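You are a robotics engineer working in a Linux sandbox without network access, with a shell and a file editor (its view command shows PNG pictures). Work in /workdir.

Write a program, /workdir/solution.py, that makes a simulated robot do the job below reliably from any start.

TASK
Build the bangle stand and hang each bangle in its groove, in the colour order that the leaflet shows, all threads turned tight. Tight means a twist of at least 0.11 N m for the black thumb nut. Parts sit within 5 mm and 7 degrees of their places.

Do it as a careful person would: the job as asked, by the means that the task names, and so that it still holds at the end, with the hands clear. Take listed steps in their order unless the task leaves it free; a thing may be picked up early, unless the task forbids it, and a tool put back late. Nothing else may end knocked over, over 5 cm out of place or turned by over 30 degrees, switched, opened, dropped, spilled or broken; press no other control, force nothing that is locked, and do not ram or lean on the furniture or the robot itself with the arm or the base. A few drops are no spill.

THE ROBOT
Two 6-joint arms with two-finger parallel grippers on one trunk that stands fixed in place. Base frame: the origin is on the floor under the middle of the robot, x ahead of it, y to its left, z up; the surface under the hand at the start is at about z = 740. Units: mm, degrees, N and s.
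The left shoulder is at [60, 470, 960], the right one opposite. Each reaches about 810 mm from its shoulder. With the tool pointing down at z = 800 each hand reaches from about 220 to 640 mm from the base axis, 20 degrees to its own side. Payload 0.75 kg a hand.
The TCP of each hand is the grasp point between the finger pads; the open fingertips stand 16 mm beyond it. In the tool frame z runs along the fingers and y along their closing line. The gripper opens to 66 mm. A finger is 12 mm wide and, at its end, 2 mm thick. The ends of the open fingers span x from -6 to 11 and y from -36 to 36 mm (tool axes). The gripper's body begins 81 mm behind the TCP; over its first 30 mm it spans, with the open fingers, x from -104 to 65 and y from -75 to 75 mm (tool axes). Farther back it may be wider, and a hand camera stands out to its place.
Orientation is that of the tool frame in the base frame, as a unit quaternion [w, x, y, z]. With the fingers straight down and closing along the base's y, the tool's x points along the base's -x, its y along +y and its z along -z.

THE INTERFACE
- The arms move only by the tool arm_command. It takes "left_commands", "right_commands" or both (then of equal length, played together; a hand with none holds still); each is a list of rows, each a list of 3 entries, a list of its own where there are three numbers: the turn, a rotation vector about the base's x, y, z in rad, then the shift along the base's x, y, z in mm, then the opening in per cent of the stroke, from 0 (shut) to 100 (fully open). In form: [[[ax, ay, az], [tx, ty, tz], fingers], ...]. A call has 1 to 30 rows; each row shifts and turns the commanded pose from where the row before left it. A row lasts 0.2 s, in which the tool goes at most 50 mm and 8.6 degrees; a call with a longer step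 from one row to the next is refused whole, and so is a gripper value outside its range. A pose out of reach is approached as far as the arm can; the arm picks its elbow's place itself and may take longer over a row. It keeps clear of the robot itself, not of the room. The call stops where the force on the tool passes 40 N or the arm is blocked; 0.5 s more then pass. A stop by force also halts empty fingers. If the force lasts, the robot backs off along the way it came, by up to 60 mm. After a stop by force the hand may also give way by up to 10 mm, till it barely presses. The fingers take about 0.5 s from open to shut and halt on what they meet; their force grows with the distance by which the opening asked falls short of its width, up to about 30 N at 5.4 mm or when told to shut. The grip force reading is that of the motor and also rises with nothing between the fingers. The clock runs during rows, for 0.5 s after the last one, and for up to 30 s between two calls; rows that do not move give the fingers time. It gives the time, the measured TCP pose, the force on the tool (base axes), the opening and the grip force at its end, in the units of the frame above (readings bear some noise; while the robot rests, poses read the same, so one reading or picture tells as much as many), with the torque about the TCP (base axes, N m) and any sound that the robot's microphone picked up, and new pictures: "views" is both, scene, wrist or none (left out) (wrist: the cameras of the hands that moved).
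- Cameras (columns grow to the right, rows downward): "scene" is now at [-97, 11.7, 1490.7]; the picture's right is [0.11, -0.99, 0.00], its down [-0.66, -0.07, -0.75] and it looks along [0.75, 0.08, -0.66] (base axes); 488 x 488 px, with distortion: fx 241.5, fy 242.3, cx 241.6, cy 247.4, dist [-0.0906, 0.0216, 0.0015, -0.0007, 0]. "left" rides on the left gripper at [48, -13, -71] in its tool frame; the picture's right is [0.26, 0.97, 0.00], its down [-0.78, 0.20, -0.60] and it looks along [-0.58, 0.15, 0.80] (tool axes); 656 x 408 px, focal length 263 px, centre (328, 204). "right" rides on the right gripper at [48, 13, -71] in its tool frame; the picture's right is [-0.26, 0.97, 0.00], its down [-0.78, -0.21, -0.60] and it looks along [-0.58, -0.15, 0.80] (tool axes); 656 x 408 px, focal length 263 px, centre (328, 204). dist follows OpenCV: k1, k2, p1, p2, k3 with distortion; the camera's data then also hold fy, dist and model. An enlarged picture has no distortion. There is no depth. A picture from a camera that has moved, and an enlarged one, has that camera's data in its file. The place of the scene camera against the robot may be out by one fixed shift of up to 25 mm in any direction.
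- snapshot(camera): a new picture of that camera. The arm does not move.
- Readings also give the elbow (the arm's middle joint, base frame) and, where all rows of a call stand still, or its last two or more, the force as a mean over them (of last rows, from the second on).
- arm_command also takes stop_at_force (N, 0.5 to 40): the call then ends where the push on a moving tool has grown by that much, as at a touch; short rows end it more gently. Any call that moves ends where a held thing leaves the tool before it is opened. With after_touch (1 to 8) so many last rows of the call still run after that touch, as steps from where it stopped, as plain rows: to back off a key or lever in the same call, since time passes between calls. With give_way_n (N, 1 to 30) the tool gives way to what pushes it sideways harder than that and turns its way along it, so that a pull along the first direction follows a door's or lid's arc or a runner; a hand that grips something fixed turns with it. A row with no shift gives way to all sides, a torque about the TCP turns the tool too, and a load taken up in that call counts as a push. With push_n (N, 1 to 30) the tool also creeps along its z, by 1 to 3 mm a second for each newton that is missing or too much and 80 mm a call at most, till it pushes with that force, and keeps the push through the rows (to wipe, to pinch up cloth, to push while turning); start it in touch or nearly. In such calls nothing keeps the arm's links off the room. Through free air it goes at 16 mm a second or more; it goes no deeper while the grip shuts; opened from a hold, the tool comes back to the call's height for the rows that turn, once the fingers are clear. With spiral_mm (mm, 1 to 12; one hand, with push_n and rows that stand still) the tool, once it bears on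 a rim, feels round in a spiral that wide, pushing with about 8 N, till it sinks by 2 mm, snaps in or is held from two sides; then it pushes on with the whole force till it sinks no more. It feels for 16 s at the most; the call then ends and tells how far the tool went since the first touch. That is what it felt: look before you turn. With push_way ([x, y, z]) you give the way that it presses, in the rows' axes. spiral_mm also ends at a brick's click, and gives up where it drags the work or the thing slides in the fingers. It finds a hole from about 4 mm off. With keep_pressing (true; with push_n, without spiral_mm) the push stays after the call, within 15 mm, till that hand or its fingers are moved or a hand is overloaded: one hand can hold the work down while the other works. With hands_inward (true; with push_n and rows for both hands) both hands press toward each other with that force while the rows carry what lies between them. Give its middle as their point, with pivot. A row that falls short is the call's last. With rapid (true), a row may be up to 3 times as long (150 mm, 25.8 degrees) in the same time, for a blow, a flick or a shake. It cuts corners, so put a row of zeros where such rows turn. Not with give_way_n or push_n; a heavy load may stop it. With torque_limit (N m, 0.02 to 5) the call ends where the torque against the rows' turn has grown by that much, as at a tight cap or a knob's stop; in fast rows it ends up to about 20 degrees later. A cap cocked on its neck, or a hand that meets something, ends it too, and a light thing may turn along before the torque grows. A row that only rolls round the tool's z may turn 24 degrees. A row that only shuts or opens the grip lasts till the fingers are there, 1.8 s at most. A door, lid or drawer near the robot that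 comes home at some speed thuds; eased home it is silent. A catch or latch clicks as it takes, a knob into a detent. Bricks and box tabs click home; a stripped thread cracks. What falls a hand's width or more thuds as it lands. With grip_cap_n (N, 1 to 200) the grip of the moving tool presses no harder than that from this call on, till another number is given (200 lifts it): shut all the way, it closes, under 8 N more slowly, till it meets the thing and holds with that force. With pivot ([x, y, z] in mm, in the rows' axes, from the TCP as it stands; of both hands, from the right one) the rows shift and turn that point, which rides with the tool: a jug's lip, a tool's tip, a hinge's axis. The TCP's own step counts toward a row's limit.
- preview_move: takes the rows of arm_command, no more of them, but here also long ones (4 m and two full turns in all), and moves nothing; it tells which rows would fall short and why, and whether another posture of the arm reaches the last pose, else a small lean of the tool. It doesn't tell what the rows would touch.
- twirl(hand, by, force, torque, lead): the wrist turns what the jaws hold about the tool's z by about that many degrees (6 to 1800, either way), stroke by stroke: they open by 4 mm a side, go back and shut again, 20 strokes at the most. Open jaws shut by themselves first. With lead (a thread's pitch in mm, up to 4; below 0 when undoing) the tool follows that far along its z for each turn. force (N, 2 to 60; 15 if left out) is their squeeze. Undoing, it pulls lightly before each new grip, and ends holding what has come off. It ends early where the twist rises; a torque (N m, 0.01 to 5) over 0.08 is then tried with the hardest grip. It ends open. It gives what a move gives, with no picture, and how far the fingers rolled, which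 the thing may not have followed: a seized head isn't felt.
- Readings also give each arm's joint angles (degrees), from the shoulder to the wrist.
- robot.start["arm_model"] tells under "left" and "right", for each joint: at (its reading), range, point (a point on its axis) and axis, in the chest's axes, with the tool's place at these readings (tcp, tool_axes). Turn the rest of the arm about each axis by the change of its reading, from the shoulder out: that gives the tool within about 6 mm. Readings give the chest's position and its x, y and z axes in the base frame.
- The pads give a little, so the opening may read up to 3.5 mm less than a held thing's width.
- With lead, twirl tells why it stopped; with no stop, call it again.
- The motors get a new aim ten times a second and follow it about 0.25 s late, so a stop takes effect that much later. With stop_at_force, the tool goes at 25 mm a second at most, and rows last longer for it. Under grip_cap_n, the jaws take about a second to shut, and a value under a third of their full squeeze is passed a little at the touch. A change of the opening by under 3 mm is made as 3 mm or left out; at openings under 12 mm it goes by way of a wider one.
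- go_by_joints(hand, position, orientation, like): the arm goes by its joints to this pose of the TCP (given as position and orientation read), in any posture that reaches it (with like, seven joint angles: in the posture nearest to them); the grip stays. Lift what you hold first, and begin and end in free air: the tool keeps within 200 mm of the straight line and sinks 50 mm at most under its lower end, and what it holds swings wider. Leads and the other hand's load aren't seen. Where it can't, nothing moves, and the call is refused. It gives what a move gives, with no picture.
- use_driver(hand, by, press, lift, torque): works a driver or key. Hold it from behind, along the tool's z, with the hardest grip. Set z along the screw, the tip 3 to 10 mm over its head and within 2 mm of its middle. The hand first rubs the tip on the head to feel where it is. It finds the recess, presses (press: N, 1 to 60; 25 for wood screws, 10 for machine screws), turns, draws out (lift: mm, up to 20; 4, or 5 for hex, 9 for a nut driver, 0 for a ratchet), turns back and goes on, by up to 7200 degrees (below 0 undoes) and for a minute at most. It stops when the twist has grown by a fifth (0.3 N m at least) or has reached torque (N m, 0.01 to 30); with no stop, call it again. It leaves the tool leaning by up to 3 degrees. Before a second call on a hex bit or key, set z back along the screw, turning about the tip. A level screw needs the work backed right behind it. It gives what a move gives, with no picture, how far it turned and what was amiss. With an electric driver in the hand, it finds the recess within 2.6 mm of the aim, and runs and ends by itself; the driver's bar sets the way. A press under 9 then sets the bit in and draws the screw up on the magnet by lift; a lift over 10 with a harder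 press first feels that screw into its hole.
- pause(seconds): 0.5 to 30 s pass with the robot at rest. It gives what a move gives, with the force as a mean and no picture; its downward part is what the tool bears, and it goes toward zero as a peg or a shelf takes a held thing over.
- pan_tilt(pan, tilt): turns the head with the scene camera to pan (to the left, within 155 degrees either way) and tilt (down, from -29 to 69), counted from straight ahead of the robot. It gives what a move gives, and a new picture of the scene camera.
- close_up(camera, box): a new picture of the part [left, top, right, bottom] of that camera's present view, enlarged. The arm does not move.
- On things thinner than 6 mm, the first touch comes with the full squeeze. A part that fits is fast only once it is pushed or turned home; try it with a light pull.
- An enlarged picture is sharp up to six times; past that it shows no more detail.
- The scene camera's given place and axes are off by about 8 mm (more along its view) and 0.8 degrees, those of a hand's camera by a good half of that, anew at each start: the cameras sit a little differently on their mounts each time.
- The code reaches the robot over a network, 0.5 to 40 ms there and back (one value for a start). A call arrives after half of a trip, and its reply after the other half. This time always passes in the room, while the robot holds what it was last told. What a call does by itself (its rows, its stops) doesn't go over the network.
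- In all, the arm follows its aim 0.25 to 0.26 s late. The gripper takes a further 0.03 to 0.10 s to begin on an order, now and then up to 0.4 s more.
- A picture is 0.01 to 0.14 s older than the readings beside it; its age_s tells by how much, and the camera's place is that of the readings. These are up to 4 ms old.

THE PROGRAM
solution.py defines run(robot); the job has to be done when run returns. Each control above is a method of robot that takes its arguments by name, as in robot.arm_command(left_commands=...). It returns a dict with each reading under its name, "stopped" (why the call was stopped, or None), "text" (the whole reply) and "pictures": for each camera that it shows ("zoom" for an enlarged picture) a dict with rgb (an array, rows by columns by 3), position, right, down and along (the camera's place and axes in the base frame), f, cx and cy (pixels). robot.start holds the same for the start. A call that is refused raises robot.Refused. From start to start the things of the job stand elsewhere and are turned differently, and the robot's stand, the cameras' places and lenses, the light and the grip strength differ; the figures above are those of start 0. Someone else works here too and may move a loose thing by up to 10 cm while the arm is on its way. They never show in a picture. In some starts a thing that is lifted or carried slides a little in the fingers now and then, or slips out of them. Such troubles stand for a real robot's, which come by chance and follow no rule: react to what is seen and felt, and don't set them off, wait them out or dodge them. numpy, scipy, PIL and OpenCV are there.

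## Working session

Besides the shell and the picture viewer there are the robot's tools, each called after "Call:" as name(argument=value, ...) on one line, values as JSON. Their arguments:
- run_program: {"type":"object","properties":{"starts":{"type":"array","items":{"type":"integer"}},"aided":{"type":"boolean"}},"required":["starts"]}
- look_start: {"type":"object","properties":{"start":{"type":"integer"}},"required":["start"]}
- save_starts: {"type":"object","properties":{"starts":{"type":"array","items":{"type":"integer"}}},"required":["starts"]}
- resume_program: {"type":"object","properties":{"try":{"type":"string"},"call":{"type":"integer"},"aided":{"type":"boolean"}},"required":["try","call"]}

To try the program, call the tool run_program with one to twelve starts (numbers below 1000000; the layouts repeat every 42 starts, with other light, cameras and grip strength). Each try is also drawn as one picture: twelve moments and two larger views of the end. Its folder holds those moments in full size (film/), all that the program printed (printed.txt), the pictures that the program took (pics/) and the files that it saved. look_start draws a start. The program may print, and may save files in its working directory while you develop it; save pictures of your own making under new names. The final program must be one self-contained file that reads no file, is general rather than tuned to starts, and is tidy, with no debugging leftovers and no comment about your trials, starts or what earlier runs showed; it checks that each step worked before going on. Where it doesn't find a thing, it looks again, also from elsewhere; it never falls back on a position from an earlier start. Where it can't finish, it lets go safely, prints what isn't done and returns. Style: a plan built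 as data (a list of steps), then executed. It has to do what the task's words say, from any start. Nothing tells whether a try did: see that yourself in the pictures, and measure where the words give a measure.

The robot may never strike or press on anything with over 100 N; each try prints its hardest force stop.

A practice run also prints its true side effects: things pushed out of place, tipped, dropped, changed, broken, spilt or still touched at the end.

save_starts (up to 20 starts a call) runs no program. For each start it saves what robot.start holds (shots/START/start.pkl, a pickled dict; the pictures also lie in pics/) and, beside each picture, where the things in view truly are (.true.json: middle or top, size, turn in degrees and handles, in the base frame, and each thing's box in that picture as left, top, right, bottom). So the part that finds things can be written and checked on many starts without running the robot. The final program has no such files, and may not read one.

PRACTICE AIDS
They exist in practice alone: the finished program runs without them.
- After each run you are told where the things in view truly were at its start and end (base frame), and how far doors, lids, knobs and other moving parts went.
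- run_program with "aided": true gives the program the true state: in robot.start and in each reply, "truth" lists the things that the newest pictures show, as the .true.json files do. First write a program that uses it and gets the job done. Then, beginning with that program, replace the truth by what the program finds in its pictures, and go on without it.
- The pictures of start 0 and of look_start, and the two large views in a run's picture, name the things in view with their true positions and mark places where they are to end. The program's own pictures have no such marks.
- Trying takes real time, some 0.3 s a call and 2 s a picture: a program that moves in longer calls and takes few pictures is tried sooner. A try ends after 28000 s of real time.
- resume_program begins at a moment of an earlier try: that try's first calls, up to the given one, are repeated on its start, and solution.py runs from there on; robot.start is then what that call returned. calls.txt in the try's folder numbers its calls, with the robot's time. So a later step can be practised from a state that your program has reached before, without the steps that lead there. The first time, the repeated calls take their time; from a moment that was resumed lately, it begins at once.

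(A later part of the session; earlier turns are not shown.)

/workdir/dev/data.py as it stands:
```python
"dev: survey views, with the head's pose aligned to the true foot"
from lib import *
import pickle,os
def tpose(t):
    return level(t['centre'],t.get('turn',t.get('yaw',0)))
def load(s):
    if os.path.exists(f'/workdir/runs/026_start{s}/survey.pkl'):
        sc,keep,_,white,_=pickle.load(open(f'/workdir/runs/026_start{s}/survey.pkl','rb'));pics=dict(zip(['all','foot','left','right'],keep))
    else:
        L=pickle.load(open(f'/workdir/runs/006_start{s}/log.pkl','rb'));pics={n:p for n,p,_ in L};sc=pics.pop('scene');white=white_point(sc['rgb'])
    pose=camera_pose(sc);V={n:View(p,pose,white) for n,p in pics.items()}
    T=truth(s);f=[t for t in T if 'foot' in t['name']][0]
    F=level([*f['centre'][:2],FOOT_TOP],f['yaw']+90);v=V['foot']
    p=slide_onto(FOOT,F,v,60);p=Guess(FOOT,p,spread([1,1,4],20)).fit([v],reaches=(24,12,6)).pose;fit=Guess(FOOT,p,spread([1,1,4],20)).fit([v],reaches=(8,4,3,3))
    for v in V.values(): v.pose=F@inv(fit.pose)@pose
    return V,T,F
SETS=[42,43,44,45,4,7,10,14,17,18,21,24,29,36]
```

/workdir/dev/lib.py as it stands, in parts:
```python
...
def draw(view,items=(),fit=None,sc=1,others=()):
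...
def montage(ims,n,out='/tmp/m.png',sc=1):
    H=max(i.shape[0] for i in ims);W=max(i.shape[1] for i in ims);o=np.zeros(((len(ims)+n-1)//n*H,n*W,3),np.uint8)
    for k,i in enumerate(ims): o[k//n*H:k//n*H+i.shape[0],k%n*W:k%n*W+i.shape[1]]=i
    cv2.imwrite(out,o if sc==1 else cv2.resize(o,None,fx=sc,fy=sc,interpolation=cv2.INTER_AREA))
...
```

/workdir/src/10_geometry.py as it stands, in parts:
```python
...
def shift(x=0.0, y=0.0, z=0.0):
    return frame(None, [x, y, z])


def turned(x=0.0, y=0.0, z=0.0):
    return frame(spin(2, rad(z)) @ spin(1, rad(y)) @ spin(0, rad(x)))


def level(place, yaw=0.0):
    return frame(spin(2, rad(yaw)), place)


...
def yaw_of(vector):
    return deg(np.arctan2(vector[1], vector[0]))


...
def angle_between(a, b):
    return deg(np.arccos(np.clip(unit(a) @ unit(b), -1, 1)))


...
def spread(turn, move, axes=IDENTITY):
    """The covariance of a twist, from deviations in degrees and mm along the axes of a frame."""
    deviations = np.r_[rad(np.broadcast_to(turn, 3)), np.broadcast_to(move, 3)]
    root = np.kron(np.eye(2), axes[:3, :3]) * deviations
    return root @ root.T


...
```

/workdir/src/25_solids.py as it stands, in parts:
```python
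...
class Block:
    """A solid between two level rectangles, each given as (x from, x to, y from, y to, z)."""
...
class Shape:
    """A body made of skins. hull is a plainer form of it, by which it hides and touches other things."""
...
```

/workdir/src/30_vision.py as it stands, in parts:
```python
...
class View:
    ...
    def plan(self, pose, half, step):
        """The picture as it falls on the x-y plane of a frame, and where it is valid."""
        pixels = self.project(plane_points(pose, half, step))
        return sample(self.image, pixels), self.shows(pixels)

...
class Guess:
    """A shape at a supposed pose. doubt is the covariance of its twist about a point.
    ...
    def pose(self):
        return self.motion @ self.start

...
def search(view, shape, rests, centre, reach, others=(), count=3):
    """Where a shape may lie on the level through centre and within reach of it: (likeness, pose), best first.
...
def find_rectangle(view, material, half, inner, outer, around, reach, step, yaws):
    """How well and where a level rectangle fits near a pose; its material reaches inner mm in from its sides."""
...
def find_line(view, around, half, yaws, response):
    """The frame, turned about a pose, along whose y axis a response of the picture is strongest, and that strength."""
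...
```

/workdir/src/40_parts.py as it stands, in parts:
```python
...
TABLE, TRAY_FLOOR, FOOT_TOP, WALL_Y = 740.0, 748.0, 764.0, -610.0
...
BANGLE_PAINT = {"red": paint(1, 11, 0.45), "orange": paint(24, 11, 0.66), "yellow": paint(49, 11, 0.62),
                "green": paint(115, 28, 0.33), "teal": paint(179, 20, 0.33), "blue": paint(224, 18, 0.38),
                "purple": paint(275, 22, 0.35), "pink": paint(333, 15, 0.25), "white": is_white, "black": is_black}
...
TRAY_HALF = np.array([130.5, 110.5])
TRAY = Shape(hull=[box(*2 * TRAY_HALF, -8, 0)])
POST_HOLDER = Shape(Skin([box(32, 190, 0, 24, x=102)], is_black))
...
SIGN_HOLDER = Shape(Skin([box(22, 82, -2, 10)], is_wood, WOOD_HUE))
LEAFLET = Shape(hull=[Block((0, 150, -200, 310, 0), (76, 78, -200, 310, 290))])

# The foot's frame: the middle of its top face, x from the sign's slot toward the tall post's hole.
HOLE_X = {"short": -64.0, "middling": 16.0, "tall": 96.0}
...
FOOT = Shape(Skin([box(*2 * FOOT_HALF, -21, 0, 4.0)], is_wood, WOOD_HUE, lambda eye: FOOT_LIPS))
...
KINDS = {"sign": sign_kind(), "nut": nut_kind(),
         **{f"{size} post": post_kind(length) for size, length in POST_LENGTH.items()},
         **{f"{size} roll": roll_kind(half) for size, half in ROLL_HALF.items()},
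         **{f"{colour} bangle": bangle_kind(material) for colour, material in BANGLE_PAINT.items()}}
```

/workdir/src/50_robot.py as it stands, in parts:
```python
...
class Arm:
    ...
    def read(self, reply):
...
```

View /tmp/m.png

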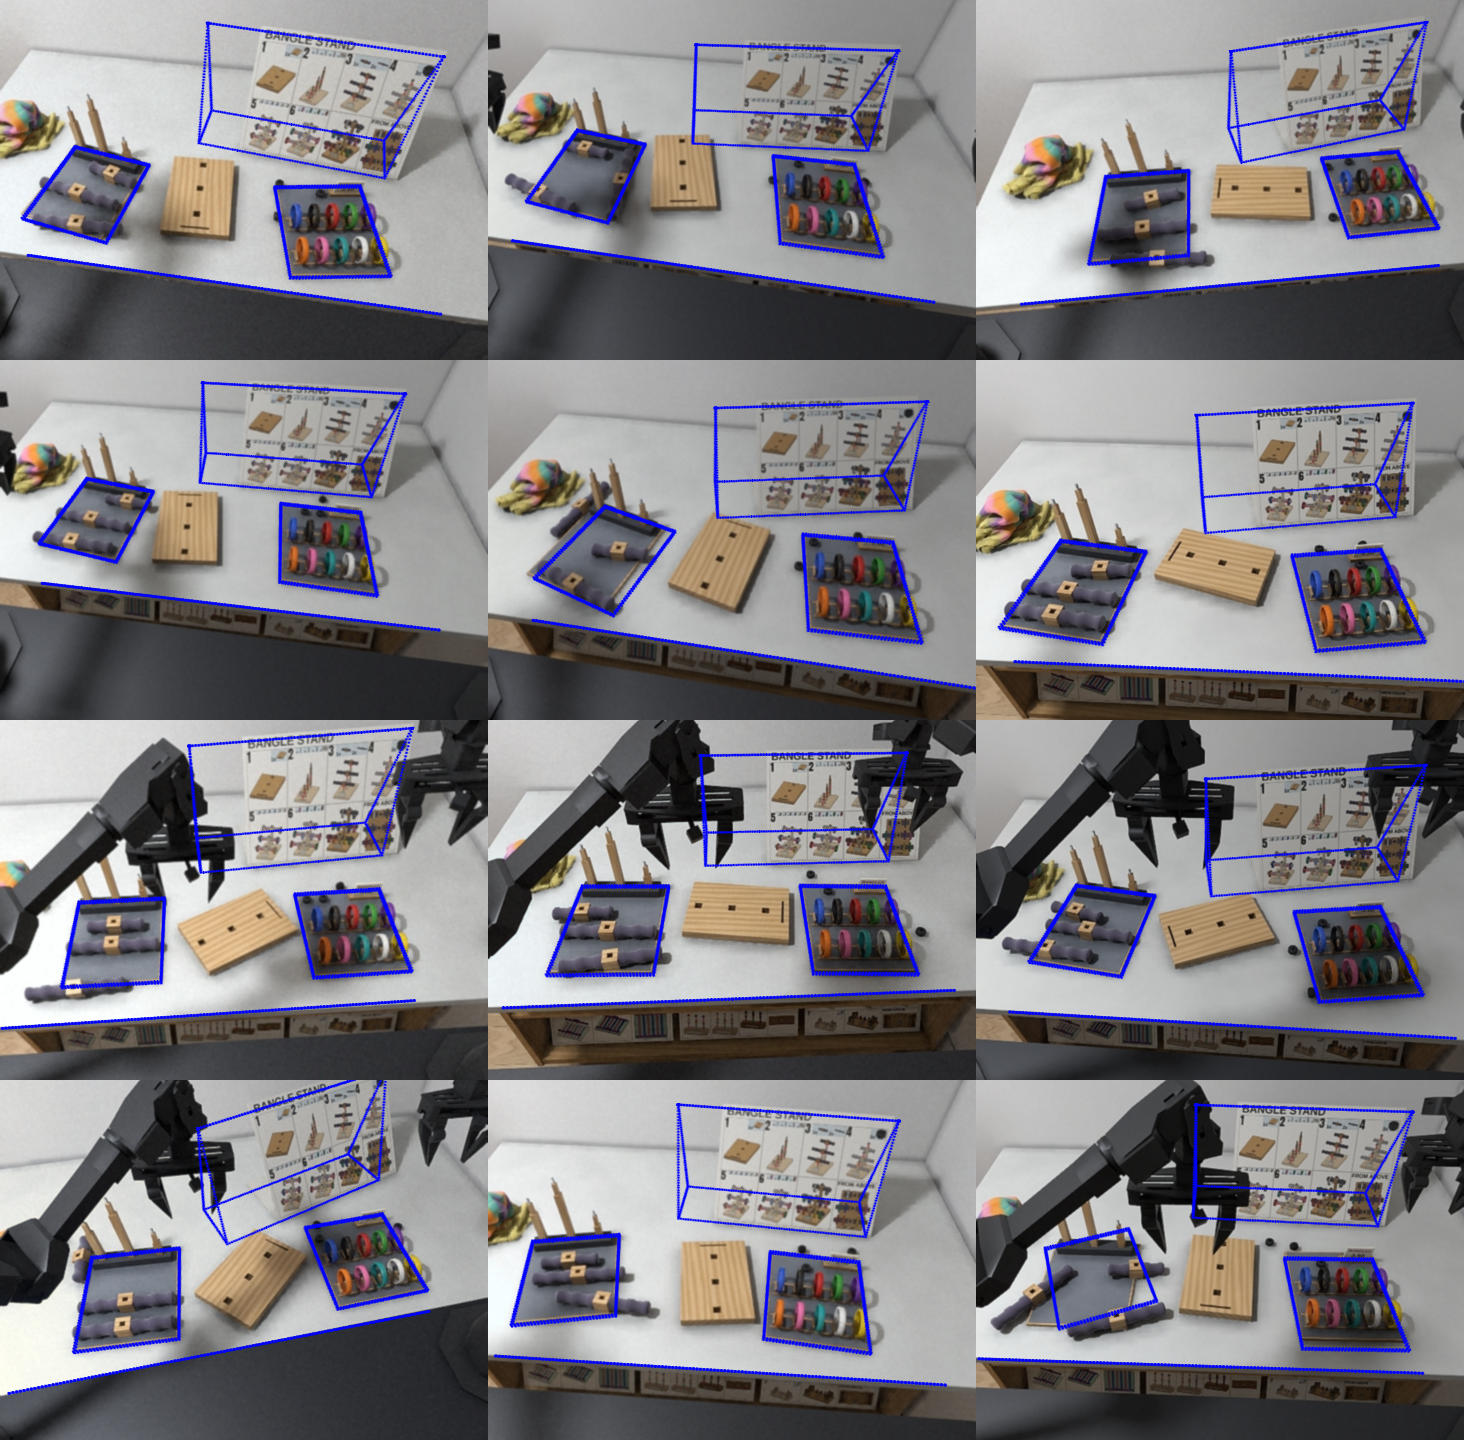

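```bash
cd /workdir; python - <<'E'
p='src/40_parts.py';s=open(p).read()
s=s.replace("LEAFLET = Shape(hull=[Block((0, 150, -200, 310, 0), (76, 78, -200, 310, 290))])","LEAFLET = Shape(hull=[Block((0, 150, -220, 220, 0), (76, 78, -220, 220, 297))])")
open(p,'w').write(s)
E
cd dev; cat > t_survey.py <<'E'
from data import *
import time,sys
ims=[];ims2=[];ims3=[]
def darker(colour):
    light=colour.min(-1)
    return light<0.6*np.percentile(light,80)
def step_up(g): return np.log((np.roll(g,-2,1)+10)/(np.roll(g,2,1)+10))*(np.roll(g,-3,1)>0.6*np.percentile(g,80))
def ridge(g): return 1-g/np.maximum(np.minimum(np.roll(g,2,1),np.roll(g,-2,1)),30)
for s in SETS:
    V,T,F=load(s);v=V['all'];out=[];items=[];tr=[]
    t0=time.time()
    for side,name,off in((1,'tall post',-102),(-1,'red bangle',-11)):
        w=V['left' if side>0 else 'right']
        sc,P=find_rectangle(v,darker,TRAY_HALF,200,25,shift(470,side*300,TRAY_FLOOR),(150,110),4.0,range(-24,25,6))
        sc,P=find_rectangle(w,is_wood,TRAY_HALF,6,6,level(P[:3,3]),60,2.0,range(-24,25,2))
        sc2,P2=find_rectangle(w,is_wood,TRAY_HALF,5,5,P,6,1.5,np.arange(-1.5,2,.5))
        t=[t for t in T if t['name']==name][0];R=level(t['centre'],t['yaw']+90)@shift(off)
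        out+=[(inv(R)@P2)[:2,3].round(),round(yaw_of((inv(R)@P2)[:3,0]),1),round(sc2,2),'|']
        items.append((TRAY,P2));tr.append(P2)
    l,L=find_line(v,shift(P2[0,3]+240,P2[1,3]+40,TABLE),(110,150),np.arange(-12,26,1),ridge)
    c,ok=v.plan(L@turned(y=-75)@shift(x=140),(110,400),4.0)
    busy=(np.clip(np.abs(np.diff(c.mean(-1),axis=1)),0,8)*ok[:,1:]).mean(1)
    L=L@shift(y=4*np.convolve(busy,np.ones(100),'same').argmax()-400)
    print(s,*out,round(time.time()-t0,2))
    ims.append(draw(v,items+[(LEAFLET,L)])[40:400])
    pickle.dump((tr,L),open(f'/tmp/tr{s}.pkl','wb'))
montage(ims[:12],4,sc=.75)
E
UPTO=50 python t_survey.py
cat > t_parts.py <<'E'
from data import *
import time,sys
L=[];R=[]
for s in SETS:
    V,T,F=load(s);tr,leaf=pickle.load(open(f'/tmp/tr{s}.pkl','rb'));t0=time.time()
    known=[(FOOT,F),(POST_HOLDER,tr[0])];out=[]
    for names,v,P in((['tall post','middling post','short post','long roll','long roll','short roll'],V['left'],tr[0]),([c+' bangle' for c in BANGLE_PAINT]+['sign']+['nut']*3,V['right'],tr[1])):
        for n in names:
            k=KINDS[n];c=P[:3,3].copy();reach=190;rests=k.rests[:1];sh=k.shape
            if 'post' in n: c=put(P,[102,0,2]);reach=90
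            if 'bangle' in n: reach=130
            if n=='nut': rests=k.rests[:2];c[2]=744
            if n=='sign': c=put(P,[102,-62,2]);reach=30
            best=None;alt=[]
            for like,p in search(v,sh,rests,c,reach,known):
                g=Guess(sh,p,spread([3,3,5],[4,4,2.5])).fit([v],known,(6,3,2))
                alt.append((like+g.share,like,g))
            if not alt: out.append(n+' NONE');continue
            alt.sort(key=first,reverse=True);_,like,g=alt[0]
            tt=[t for t in T if t['name'].replace('velvet ','').replace('price ','')==n]
            cen=put(g.pose,sh.middle)
            e=min((cen-t['centre'] for t in tt),key=norm).round().astype(int) if tt else (cen.round().astype(int),round(angle_between(g.pose[:3,2],EZ)))
            out.append(f"{n[:7]} {like:.2f}/{g.share:.2f}({alt[1][0] if len(alt)>1 else 0:.1f}) {e}")
            known.append((sh,g.pose))
    print(s,round(time.time()-t0,1),'; '.join(out))
    L.append(draw(V['left'],known));R.append(draw(V['right'],known))
montage(L[:12],4,'/tmp/l.png',.8);montage(R[:12],4,'/tmp/r.png',.9)
E
UPTO=50 python t_parts.py
```

```text
42 [-2. -1.] 0.0 0.21 | [ 1. -0.] -0.5 0.5 | 0.36
43 [-0. -2.] -0.0 0.24 | [ 2. -1.] 0.0 0.47 | 0.37
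44 [1. 0.] 0.0 0.35 | [0. 0.] 0.0 0.44 | 0.37
45 [-1. -3.] -0.0 0.3 | [ 1. -0.] 0.5 0.48 | 0.38
4 [-1.  0.] 0.5 0.29 | [ 1. -2.] 0.5 0.51 | 0.37
7 [-1.  2.] -0.5 0.42 | [-0. -1.] -0.5 0.46 | 0.37
10 [0. 2.] 0.0 0.33 | [-1. -2.] 0.0 0.49 | 0.38
14 [-1.  1.] -1.0 0.39 | [ 1. -0.] -0.5 0.5 | 0.38
17 [1. 1.] -0.5 0.43 | [-2.  0.] -0.5 0.54 | 0.37
18 [-2.  0.] 1.0 0.44 | [ 3. -1.] 0.5 0.56 | 0.37
21 [ 1. -1.] 0.0 0.44 | [ 2. -1.] -0.0 0.52 | 0.37
24 [2. 1.] 0.0 0.3 | [0. 0.] -0.5 0.5 | 0.36
29 [-2.  0.] -0.0 0.4 | [ 1. -0.] 0.0 0.45 | 0.37
36 [-0. -1.] 0.5 0.4 | [ 3. -2.] 0.5 0.48 | 0.35
42 3.2 tall po 0.42/0.45(0.8) [0 0 0]; middlin 0.40/0.58(0.6) [2 6 0]; short p 0.33/0.52(0.4) [0 0 0]; long ro 0.71/0.74(1.4) [ 1  3 -2]; long ro 0.68/0.76(1.1) [-1  1  0]; short r 0.66/0.75(0.4) [1 2 0]; red ban 0.75/0.75(0.0) [ 0 -1  0]; orange  0.61/0.87(0.3) [ 0 -2  0]; yellow  0.70/0.78(0.3) [ 0 -2  0]; green b 0.74/0.59(0.3) [ 2 -2  1]; teal ba 0.65/0.57(0.3) [ 1 -1  1]; blue ba 0.60/0.78(0.3) [0 0 0]; purple  0.65/0.64(0.3) [ 1 -1  0]; pink ba 0.61/0.69(0.3) [ 1 -1  1]; white b 0.46/0.45(0.3) (array([ 343, -283,  777]), 1); black b 0.48/0.53(0.9) (array([ 418, -183,  777]), 1); sign 0.52/0.79(0.0) [ 4 -3  0]; nut 0.67/0.81(1.3) (array([ 515, -208,  751]), 1); nut 0.64/0.86(1.2) (array([ 531, -104,  751]), 1); nut 0.50/0.61(1.0) (array([ 422, -104,  751]), 0)
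43 3.3 tall po 0.41/0.78(1.1) [-2  0  0]; middlin 0.43/0.50(0.4) [-4  2  0]; short p 0.32/0.55(0.5) [-1  0  0]; long ro 0.74/0.77(1.3) [1 2 0]; long ro 0.61/0.70(1.0) [ 1  1 -1]; short r 0.70/0.77(0.4) [ 2  1 -1]; red ban 0.73/0.81(0.0) [ 0 -2  0]; orange  0.65/0.86(0.3) [ 0 -2  0]; yellow  0.72/0.74(0.3) [ 0 -2  1]; green b 0.76/0.66(0.3) [ 1 -1  0]; teal ba 0.69/0.63(0.3) [ 1 -2  1]; blue ba 0.64/0.62(0.4) [1 0 0]; purple  0.68/0.70(0.4) [ 2 -2  1]; pink ba 0.66/0.84(0.4) [ 0 -1  1]; white b 0.44/0.22(0.4) (array([ 359, -313,  777]), 0); black b 0.49/0.70(0.8) (array([ 453, -225,  778]), 2); sign 0.55/0.74(0.0) [ 3 -3  1]; nut 0.70/0.94(1.4) (array([ 545, -218,  751]), 1); nut 0.69/0.93(1.4) (array([ 480, -146,  751]), 1); nut 0.50/0.94(1.4) (array([ 508, -384,  751]), 1)
44 3.5 tall po 0.41/0.75(0.8) [5 2 0]; middlin 0.36/0.75(1.1) [1 1 0]; short p 0.31/0.52(0.8) [ 1  0 -1]; long ro 0.75/0.64(1.2) [ 1  1 -1]; long ro 0.67/0.54(1.0) [ 88 -13   0]; short r 0.60/0.46(0.4) [-166  -23    1]; red ban 0.75/0.73(0.0) [ 0 -2  0]; orange  0.57/0.69(0.4) [-1 -2  1]; yellow  0.64/0.69(0.4) [-1 -2  1]; green b 0.70/0.55(0.3) [ 1 -2  1]; teal ba 0.69/0.60(0.3) [ 0 -2  1]; blue ba 0.54/0.63(0.3) [ 0 -1  1]; purple  0.60/0.77(0.3) [ 1 -2  0]; pink ba 0.64/0.73(0.6) [-1 -1  1]; white b 0.37/0.41(0.3) (array([ 374, -425,  777]), 0); black b 0.46/0.57(0.8) (array([ 463, -337,  777]), 1); sign 0.55/0.66(0.0) [ 4 -5  0]; nut 0.75/0.94(1.6) (array([ 554, -333,  755]), 91); nut 0.73/0.91(1.6) (array([ 540, -271,  755]), 90); nut 0.72/0.98(1.4) (array([ 375, -244,  751]), 1)
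45 3.5 tall po 0.41/0.79(1.1) [-1  0  0]; middlin 0.40/0.57(0.7) [-3  1  0]; short p 0.33/0.62(0.4) [-1  0  0]; long ro 0.75/0.74(1.5) [ 3  2 -2]; long ro 0.69/0.79(1.1) [ 1  2 -1]; short r 0.68/0.78(0.5) [ 3  1 -1]; red ban 0.74/0.89(0.0) [ 0 -2  0]; orange  0.61/0.95(0.4) [-1  0  1]; yellow  0.75/0.89(0.3) [-1 -2  0]; green b 0.76/0.81(0.3) [ 0 -2  1]; teal ba 0.70/0.82(0.3) [ 0 -1  0]; blue ba 0.64/0.91(0.3) [ 0 -1  0]; purple  0.71/0.69(0.3) [ 0 -2  0]; pink ba 0.69/0.88(0.3) [0 0 0]; white b 0.51/0.30(0.3) (array([ 399, -274,  777]), 3); black b 0.57/0.55(0.8) (array([ 491, -187,  778]), 0); sign 0.58/0.78(0.0) [ 3 -5  1]; nut 0.78/1.00(1.6) (array([ 640, -242,  751]), 0); nut 0.70/0.86(1.6) (array([ 584, -229,  755]), 90); nut 0.68/0.89(1.4) (array([ 585, -187,  751]), 1)
4 3.4 tall po 0.35/0.81(0.8) [1 2 0]; middlin 0.41/0.59(0.7) [-1  4  0]; short p 0.21/0.52(0.7) [ 68 148  -1]; long ro 0.68/0.73(1.3) [-1  2  0]; long ro 0.62/0.68(1.1) [-1  1  3]; short r 0.77/0.71(0.5) [1 2 0]; red ban 0.82/0.79(0.0) [ 0 -3  1]; orange  0.67/0.88(0.4) [ 0 -2  1]; yellow  0.69/0.60(0.4) [ 0 -4  0]; green b 0.75/0.67(0.4) [ 0 -3  1]; teal ba 0.72/0.58(0.4) [ 0 -3  1]; blue ba 0.68/0.91(0.4) [ 0 -3  0]; purple  0.68/0.75(0.4) [ 1 -3  0]; pink ba 0.74/0.84(0.4) [ 0 -2  1]; white b 0.45/0.35(0.4) (array([ 402, -274,  777]), 1); black b 0.52/0.34(0.4) (array([ 485, -182,  778]), 0); sign 0.63/0.88(0.0) [ 4 -3  0]; nut 0.77/0.92(1.4) (array([ 616, -244,  751]), 1); nut 0.75/0.75(1.4) (array([500, -99, 751]), 1); nut 0.67/0.76(1.2) (array([ 579, -134,  751]), 1)
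7 3.2 tall po 0.36/0.82(0.9) [1 2 0]; middlin 0.43/0.47(0.6) [2 6 0]; short p 0.33/0.26(0.5) [12  8 -1]; long ro 0.74/0.79(1.5) [ 1  3 -1]; long ro 0.69/0.83(1.2) [ 0  4 -1]; short r 0.74/0.73(0.5) [ 2  2 -1]; red ban 0.74/0.78(0.0) [-1 -2  0]; orange  0.68/0.74(0.4) [-2 -1  1]; yellow  0.73/0.65(0.3) [-2 -3  1]; green b 0.75/0.59(0.3) [ 0 -3  1]; teal ba 0.65/0.60(0.3) [-2 -2  1]; blue ba 0.68/0.84(0.3) [-1 -2  1]; purple  0.69/0.72(0.3) [-1 -3  0]; pink ba 0.65/0.50(0.3) [-2  0  1]; white b 0.44/0.41(0.3) (array([ 451, -277,  777]), 0); black b 0.46/0.51(0.7) (array([ 530, -178,  778]), 1); sign 0.56/0.87(0.0) [ 4 -5 -1]; nut 0.80/0.77(1.5) (array([ 659, -160,  752]), 1); nut 0.43/0.48(0.7) (array([ 613, -249,  755]), 89); nut 0.39/0.77(0.8) (array([ 677, -265,  755]), 90)
10 3.0 tall po 0.35/0.41(0.7) [-10  -2   0]; middlin 0.31/0.46(0.7) [3 1 0]; short p 0.24/0.81(0.8) [90 99  0]; long ro 0.79/0.79(1.4) [ 4  3 -1]; long ro 0.67/0.69(1.1) [0 2 3]; short r 0.80/0.71(0.5) [5 2 0]; red ban 0.73/0.72(0.0) [-3 -2  1]; orange  0.63/0.68(0.4) [-2  0  1]; yellow  0.70/0.57(0.4) [-3 -2  1]; green b 0.78/0.67(0.4) [-3 -2  1]; teal ba 0.70/0.61(0.4) [-3 -1  1]; blue ba 0.64/0.56(0.4) [-1 -1  0]; purple  0.70/0.69(0.4) [-2 -2  0]; pink ba 0.65/0.77(0.4) [-2  0  1]; white b 0.52/0.50(0.4) (array([ 408, -401,  777]), 0); black b 0.40/0.38(0.7) (array([ 499, -317,  777]), 1); sign 0.63/0.52(0.0) [-2 -4  0]; nut 0.76/0.95(1.6) (array([ 590, -313,  755]), 90); nut 0.78/0.85(1.5) (array([ 631, -366,  751]), 1); nut 0.69/0.84(1.5) (array([ 590, -271,  755]), 90)
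14 2.9 tall po 0.38/0.78(1.1) [0 0 0]; middlin 0.38/0.72(0.4) [2 1 0]; short p 0.31/0.49(0.5) [0 2 0]; long ro 0.77/0.82(1.4) [ 2  2 -1]; long ro 0.76/0.68(1.2) [1 2 0]; short r 0.79/0.74(1.1) [ 4  2 -2]; red ban 0.75/0.72(0.0) [-1 -1  0]; orange  0.70/0.80(0.3) [-2  0  1]; yellow  0.74/0.60(0.3) [-2 -2  0]; green b 0.74/0.61(0.3) [-1 -2  0]; teal ba 0.55/0.60(0.3) [-2 -1  1]; blue ba 0.71/0.86(0.3) [ 0 -1  0]; purple  0.72/0.66(0.3) [-1 -2  0]; pink ba 0.64/0.58(0.3) [-2  1  1]; white b 0.43/0.34(0.7) (array([ 538, -157,  777]), 1); black b 0.50/0.46(0.6) (array([ 523, -245,  778]), 1); sign 0.55/0.56(0.0) [ 3 -5  1]; nut 0.88/0.97(1.6) (array([ 475, -432,  751]), 0); nut 0.80/0.92(1.5) (array([ 675, -213,  751]), 1); nut 0.68/0.88(1.3) (array([ 613, -247,  751]), 1)
17 2.8 tall po 0.40/0.79(1.2) [1 0 0]; middlin 0.41/0.43(0.7) [3 0 0]; short p 0.22/1.00(0.9) [ 75 162   0]; long ro 0.73/0.90(1.6) [2 3 0]; long ro 0.75/0.81(1.1) [ 3  3 -1]; short r 0.72/0.83(0.4) [ 4  3 -1]; red ban 0.68/0.66(0.0) [-4 -1  1]; orange  0.63/0.68(0.4) [-2 -1  1]; yellow  0.70/0.63(0.4) [-4 -1  0]; green b 0.68/0.56(0.3) [-3 -2  1]; teal ba 0.58/0.66(0.5) [-4  0  1]; blue ba 0.64/0.64(0.3) [-2  0  0]; purple  0.61/0.67(0.7) [-2 -1  0]; pink ba 0.54/0.63(0.3) [-3  0  1]; white b 0.32/0.11(0.3) (array([ 378, -156,  777]), 0); black b 0.38/0.55(0.8) (array([ 494, -243,  777]), 1); sign 0.57/0.53(0.0) [-2 -3  0]; nut 0.74/0.90(1.3) (array([ 474, -145,  751]), 1); nut 0.61/0.79(1.3) (array([ 561, -222,  755]), 89); nut 0.68/0.61(1.2) (array([ 358, -180,  751]), 0)
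18 3.1 tall po 0.44/0.80(1.0) [ 3  4 -1]; middlin 0.39/0.73(0.5) [-1  4  0]; short p 0.33/0.66(0.9) [ 0  2 -1]; long ro 0.75/0.86(1.5) [-2  2  0]; long ro 0.79/0.76(1.3) [-1  3 -1]; short r 0.66/0.56(1.1) [-1  3  3]; red ban 0.78/0.68(0.0) [ 2 -2  1]; orange  0.55/0.49(0.4) [ 1 -4  1]; yellow  0.64/0.64(0.4) [ 2 -3  1]; green b 0.74/0.70(0.3) [ 3 -2  1]; teal ba 0.72/0.60(0.3) [ 3 -3  1]; blue ba 0.54/0.70(0.4) [ 2 -1  0]; purple  0.65/0.66(0.4) [ 4 -2  1]; pink ba 0.69/0.65(0.3) [ 2 -3  1]; white b 0.45/0.47(0.3) (array([ 318, -404,  778]), 0); black b 0.47/0.46(0.8) (array([ 409, -302,  777]), 0); sign 0.58/0.86(0.0) [ 6 -4  0]; nut 0.60/0.82(1.3) (array([ 471, -481,  755]), 90); nut 0.59/0.74(1.1) (array([ 518, -273,  751]), 0); nut 0.44/0.62(0.9) (array([ 476, -266,  754]), 90)
21 2.9 tall po 0.40/0.68(1.0) [2 0 0]; middlin 0.48/0.44(0.6) [11  8 -1]; short p 0.30/0.64(0.4) [0 1 0]; long ro 0.80/0.77(1.5) [ 2  2 -1]; long ro 0.74/0.78(1.0) [1 1 0]; short r 0.67/0.65(0.4) [2 1 0]; red ban 0.79/0.93(0.0) [ 0 -1  1]; orange  0.65/0.87(0.4) [-1  0  0]; yellow  0.77/0.83(0.3) [ 0 -1  0]; green b 0.77/0.83(0.3) [-1 -1  1]; teal ba 0.73/0.84(0.3) [-1 -1  0]; blue ba 0.70/0.74(0.3) [-1  0  1]; purple  0.79/0.76(0.3) [ 0 -2  1]; pink ba 0.71/0.92(0.3) [0 0 0]; white b 0.59/0.33(0.8) (array([ 399, -254,  777]), 1); black b 0.45/0.36(0.8) (array([ 517, -184,  777]), 0); sign 0.68/0.87(0.0) [ 2 -3  0]; nut 0.81/0.87(1.6) (array([ 629, -199,  751]), 1); nut 0.64/1.00(1.6) (array([ 629, -324,  751]), 1); nut 0.55/0.47(0.9) (array([ 484, -183,  751]), 0)
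24 2.9 tall po 0.36/0.50(0.8) [-13  -4  -1]; middlin 0.25/0.38(0.6) [1 1 0]; short p 0.30/0.54(0.2) [0 2 0]; long ro 0.83/0.78(1.5) [ 3  3 -2]; long ro 0.75/0.79(1.2) [0 2 0]; short r 0.82/0.80(1.1) [ 2  0 -1]; red ban 0.75/0.68(0.0) [-2 -1  1]; orange  0.61/0.65(0.4) [-2 -1  1]; yellow  0.69/0.63(0.4) [-2 -2  1]; green b 0.74/0.59(0.4) [-1 -2  1]; teal ba 0.63/0.63(0.4) [-2 -1  1]; blue ba 0.63/0.65(0.4) [-1 -2  0]; purple  0.68/0.68(0.4) [-1 -1  0]; pink ba 0.64/0.74(0.4) [-2 -1  1]; white b 0.35/0.00(0.3) (array([ 491, -326,  778]), 0); black b 0.46/0.54(0.7) (array([ 485, -282,  778]), 1); sign 0.57/0.85(0.0) [ 1 -5  0]; nut 0.79/0.97(1.5) (array([ 638, -179,  751]), 0); nut 0.78/0.89(1.5) (array([ 626, -241,  751]), 1); nut 0.72/0.85(1.3) (array([ 568, -298,  751]), 1)
29 2.8 tall post NONE; middlin 0.27/0.12(0.4) (array([546, 278, 826]), 1); short p 0.30/0.55(0.0) [-1  2  0]; long ro 0.62/0.68(1.1) [ 1  2 -1]; long ro 0.60/0.52(0.9) [2 2 0]; short r 0.47/0.68(0.4) [ 2  1 -1]; red ban 0.75/0.64(0.0) [ 0 -1  1]; orange  0.64/0.74(0.3) [-1 -1  1]; yellow  0.68/0.65(0.3) [ 0 -2  0]; green b 0.69/0.62(0.3) [ 1 -2  1]; teal ba 0.60/0.56(0.6) [ 0 -1  1]; blue ba 0.60/0.68(0.3) [ 1 -1  1]; purple  0.61/0.62(0.3) [ 1 -3  1]; pink ba 0.63/0.72(0.5) [ 0 -1  1]; white b 0.34/0.13(0.4) [211  13   2]; black b 0.47/0.53(0.7) (array([ 559, -237,  778]), 2); sign 0.57/0.86(0.0) [ 4 -3  0]; nut 0.69/0.89(1.5) (array([ 660, -226,  755]), 91); nut 0.67/0.86(1.5) (array([ 594, -147,  755]), 90); nut 0.47/0.55(1.0) (array([ 637, -340,  755]), 91)
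36 3.0 tall po 0.39/0.60(0.8) [4 4 0]; middlin 0.40/0.72(0.6) [ 5  3 -1]; short p 0.33/0.34(0.6) [-1  1  0]; long ro 0.71/0.83(1.5) [ 1  2 -1]; long ro 0.74/0.77(1.1) [ 1  1 -2]; short r 0.78/0.78(1.1) [ 1  1 -1]; red ban 0.66/0.63(0.5) [ 1 -1  1]; orange  0.61/0.76(0.4) [ 1 -1  1]; yellow  0.65/0.63(0.3) [ 2 -3  0]; green b 0.61/0.48(0.5) [ 2 -2  1]; teal ba 0.59/0.45(0.6) [ 0 -1  0]; blue ba 0.59/0.50(0.3) [2 0 1]; purple  0.60/0.65(0.7) [ 3 -3  0]; pink ba 0.54/0.68(0.3) [ 0 -2  1]; white b 0.30/0.39(0.3) (array([ 454, -417,  778]), 0); black b 0.39/0.36(0.7) (array([ 534, -308,  777]), 1); sign 0.63/0.78(0.0) [ 6 -5  0]; nut 0.84/0.95(1.5) (array([ 681, -312,  751]), 1); nut 0.64/0.97(1.5) (array([ 614, -463,  751]), 1); nut 0.68/0.85(1.5) (array([ 622, -250,  751]), 2)
```

View /tmp/r.png

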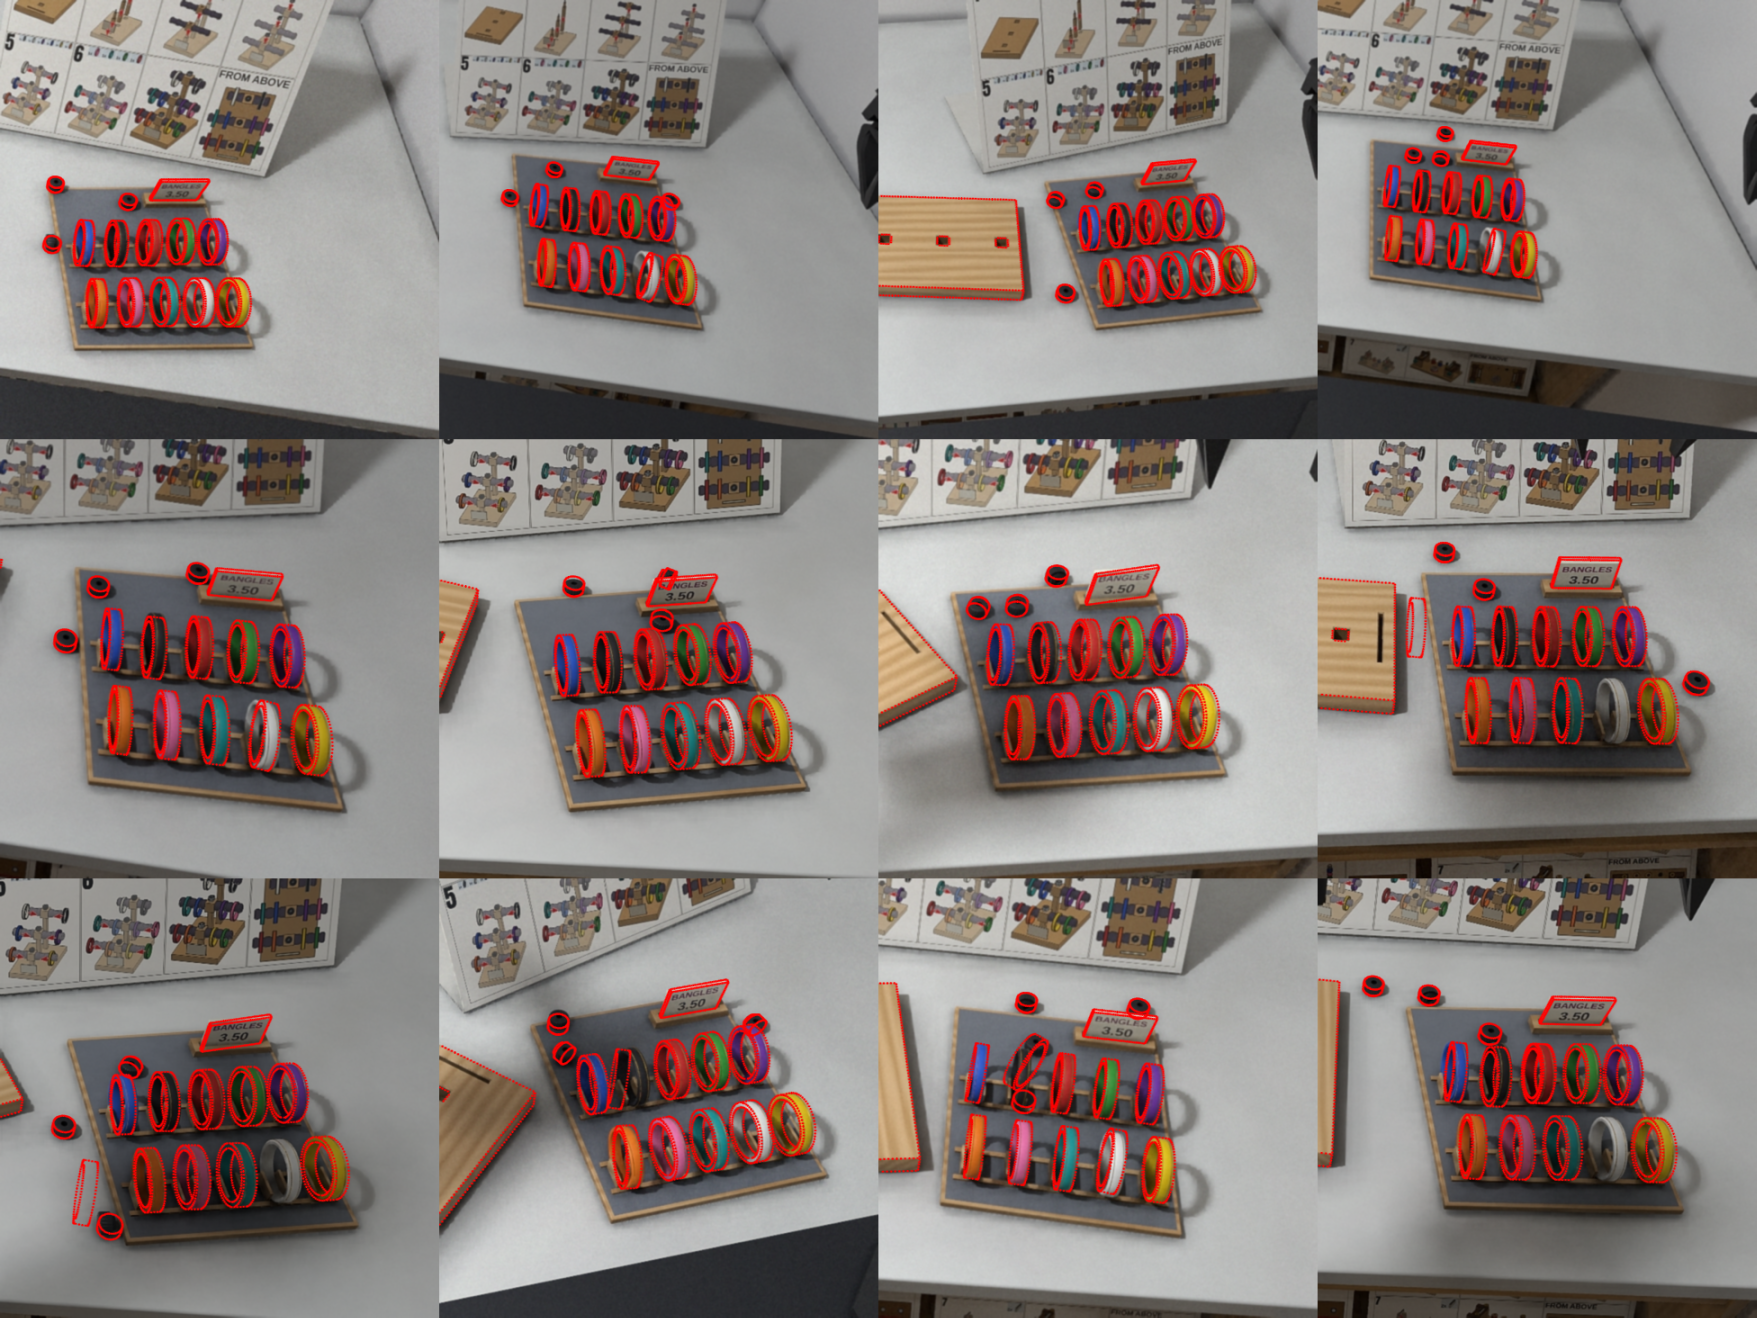

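```bash
cd /workdir; ls runs/019_start0/pics runs/020_start0/pics runs/018_start0/pics runs/013_start0/pics | head -60 | tr '\n' ' '; python - <<'E'
import cv2,glob,numpy as np
fs=sorted(glob.glob('/workdir/runs/01[6789]_start0/pics/*zoom.png'))+sorted(glob.glob('/workdir/runs/020_start0/pics/*zoom.png'))
ims=[]
for f in fs[:30]:
    im=cv2.imread(f);g=im.mean(2);t='%d %d %d'%(g.mean(),np.percentile(g,50),np.percentile(g,95))
    im=cv2.resize(im,None,fx=.4,fy=.4,interpolation=cv2.INTER_AREA);cv2.putText(im,t,(3,14),0,.5,(0,0,255),1);ims.append(im)
o=np.zeros((5*196,6*263,3),np.uint8)
for k,i in enumerate(ims): o[k//6*196:k//6*196+i.shape[0],k%6*263:k%6*263+i.shape[1]]=i
cv2.imwrite('/tmp/m.png',o)
E
```

```text
runs/013_start0/pics: 000_left.json 000_left.png 000_right.json 000_right.png 000_scene.json 000_scene.png 003_zoom.json 003_zoom.png 004_zoom.json 004_zoom.png 008_zoom.json 008_zoom.png 010_zoom.json 010_zoom.png 011_left.json 011_left.png 013_left.json 013_left.png 016_left.json 016_left.png 018_left.json 018_left.png 021_left.json 021_left.png 023_left.json 023_left.png 025_left.json 025_left.png 030_zoom.json 030_zoom.png 033_zoom.json 033_zoom.png 034_right.json 034_right.png 036_right.json 036_right.png 039_right.json 039_right.png 041_right.json 041_right.png 044_right.json 044_right.png 049_zoom.json 049_zoom.png 050_zoom.json 050_zoom.png 064_zoom.json 064_zoom.png 065_zoom.json 065_zoom.png 066_zoom.json 066_zoom.png 079_zoom.json 079_zoom.png 080_zoom.json 080_zoom.png 081_zoom.json 081_zoom.png  
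```

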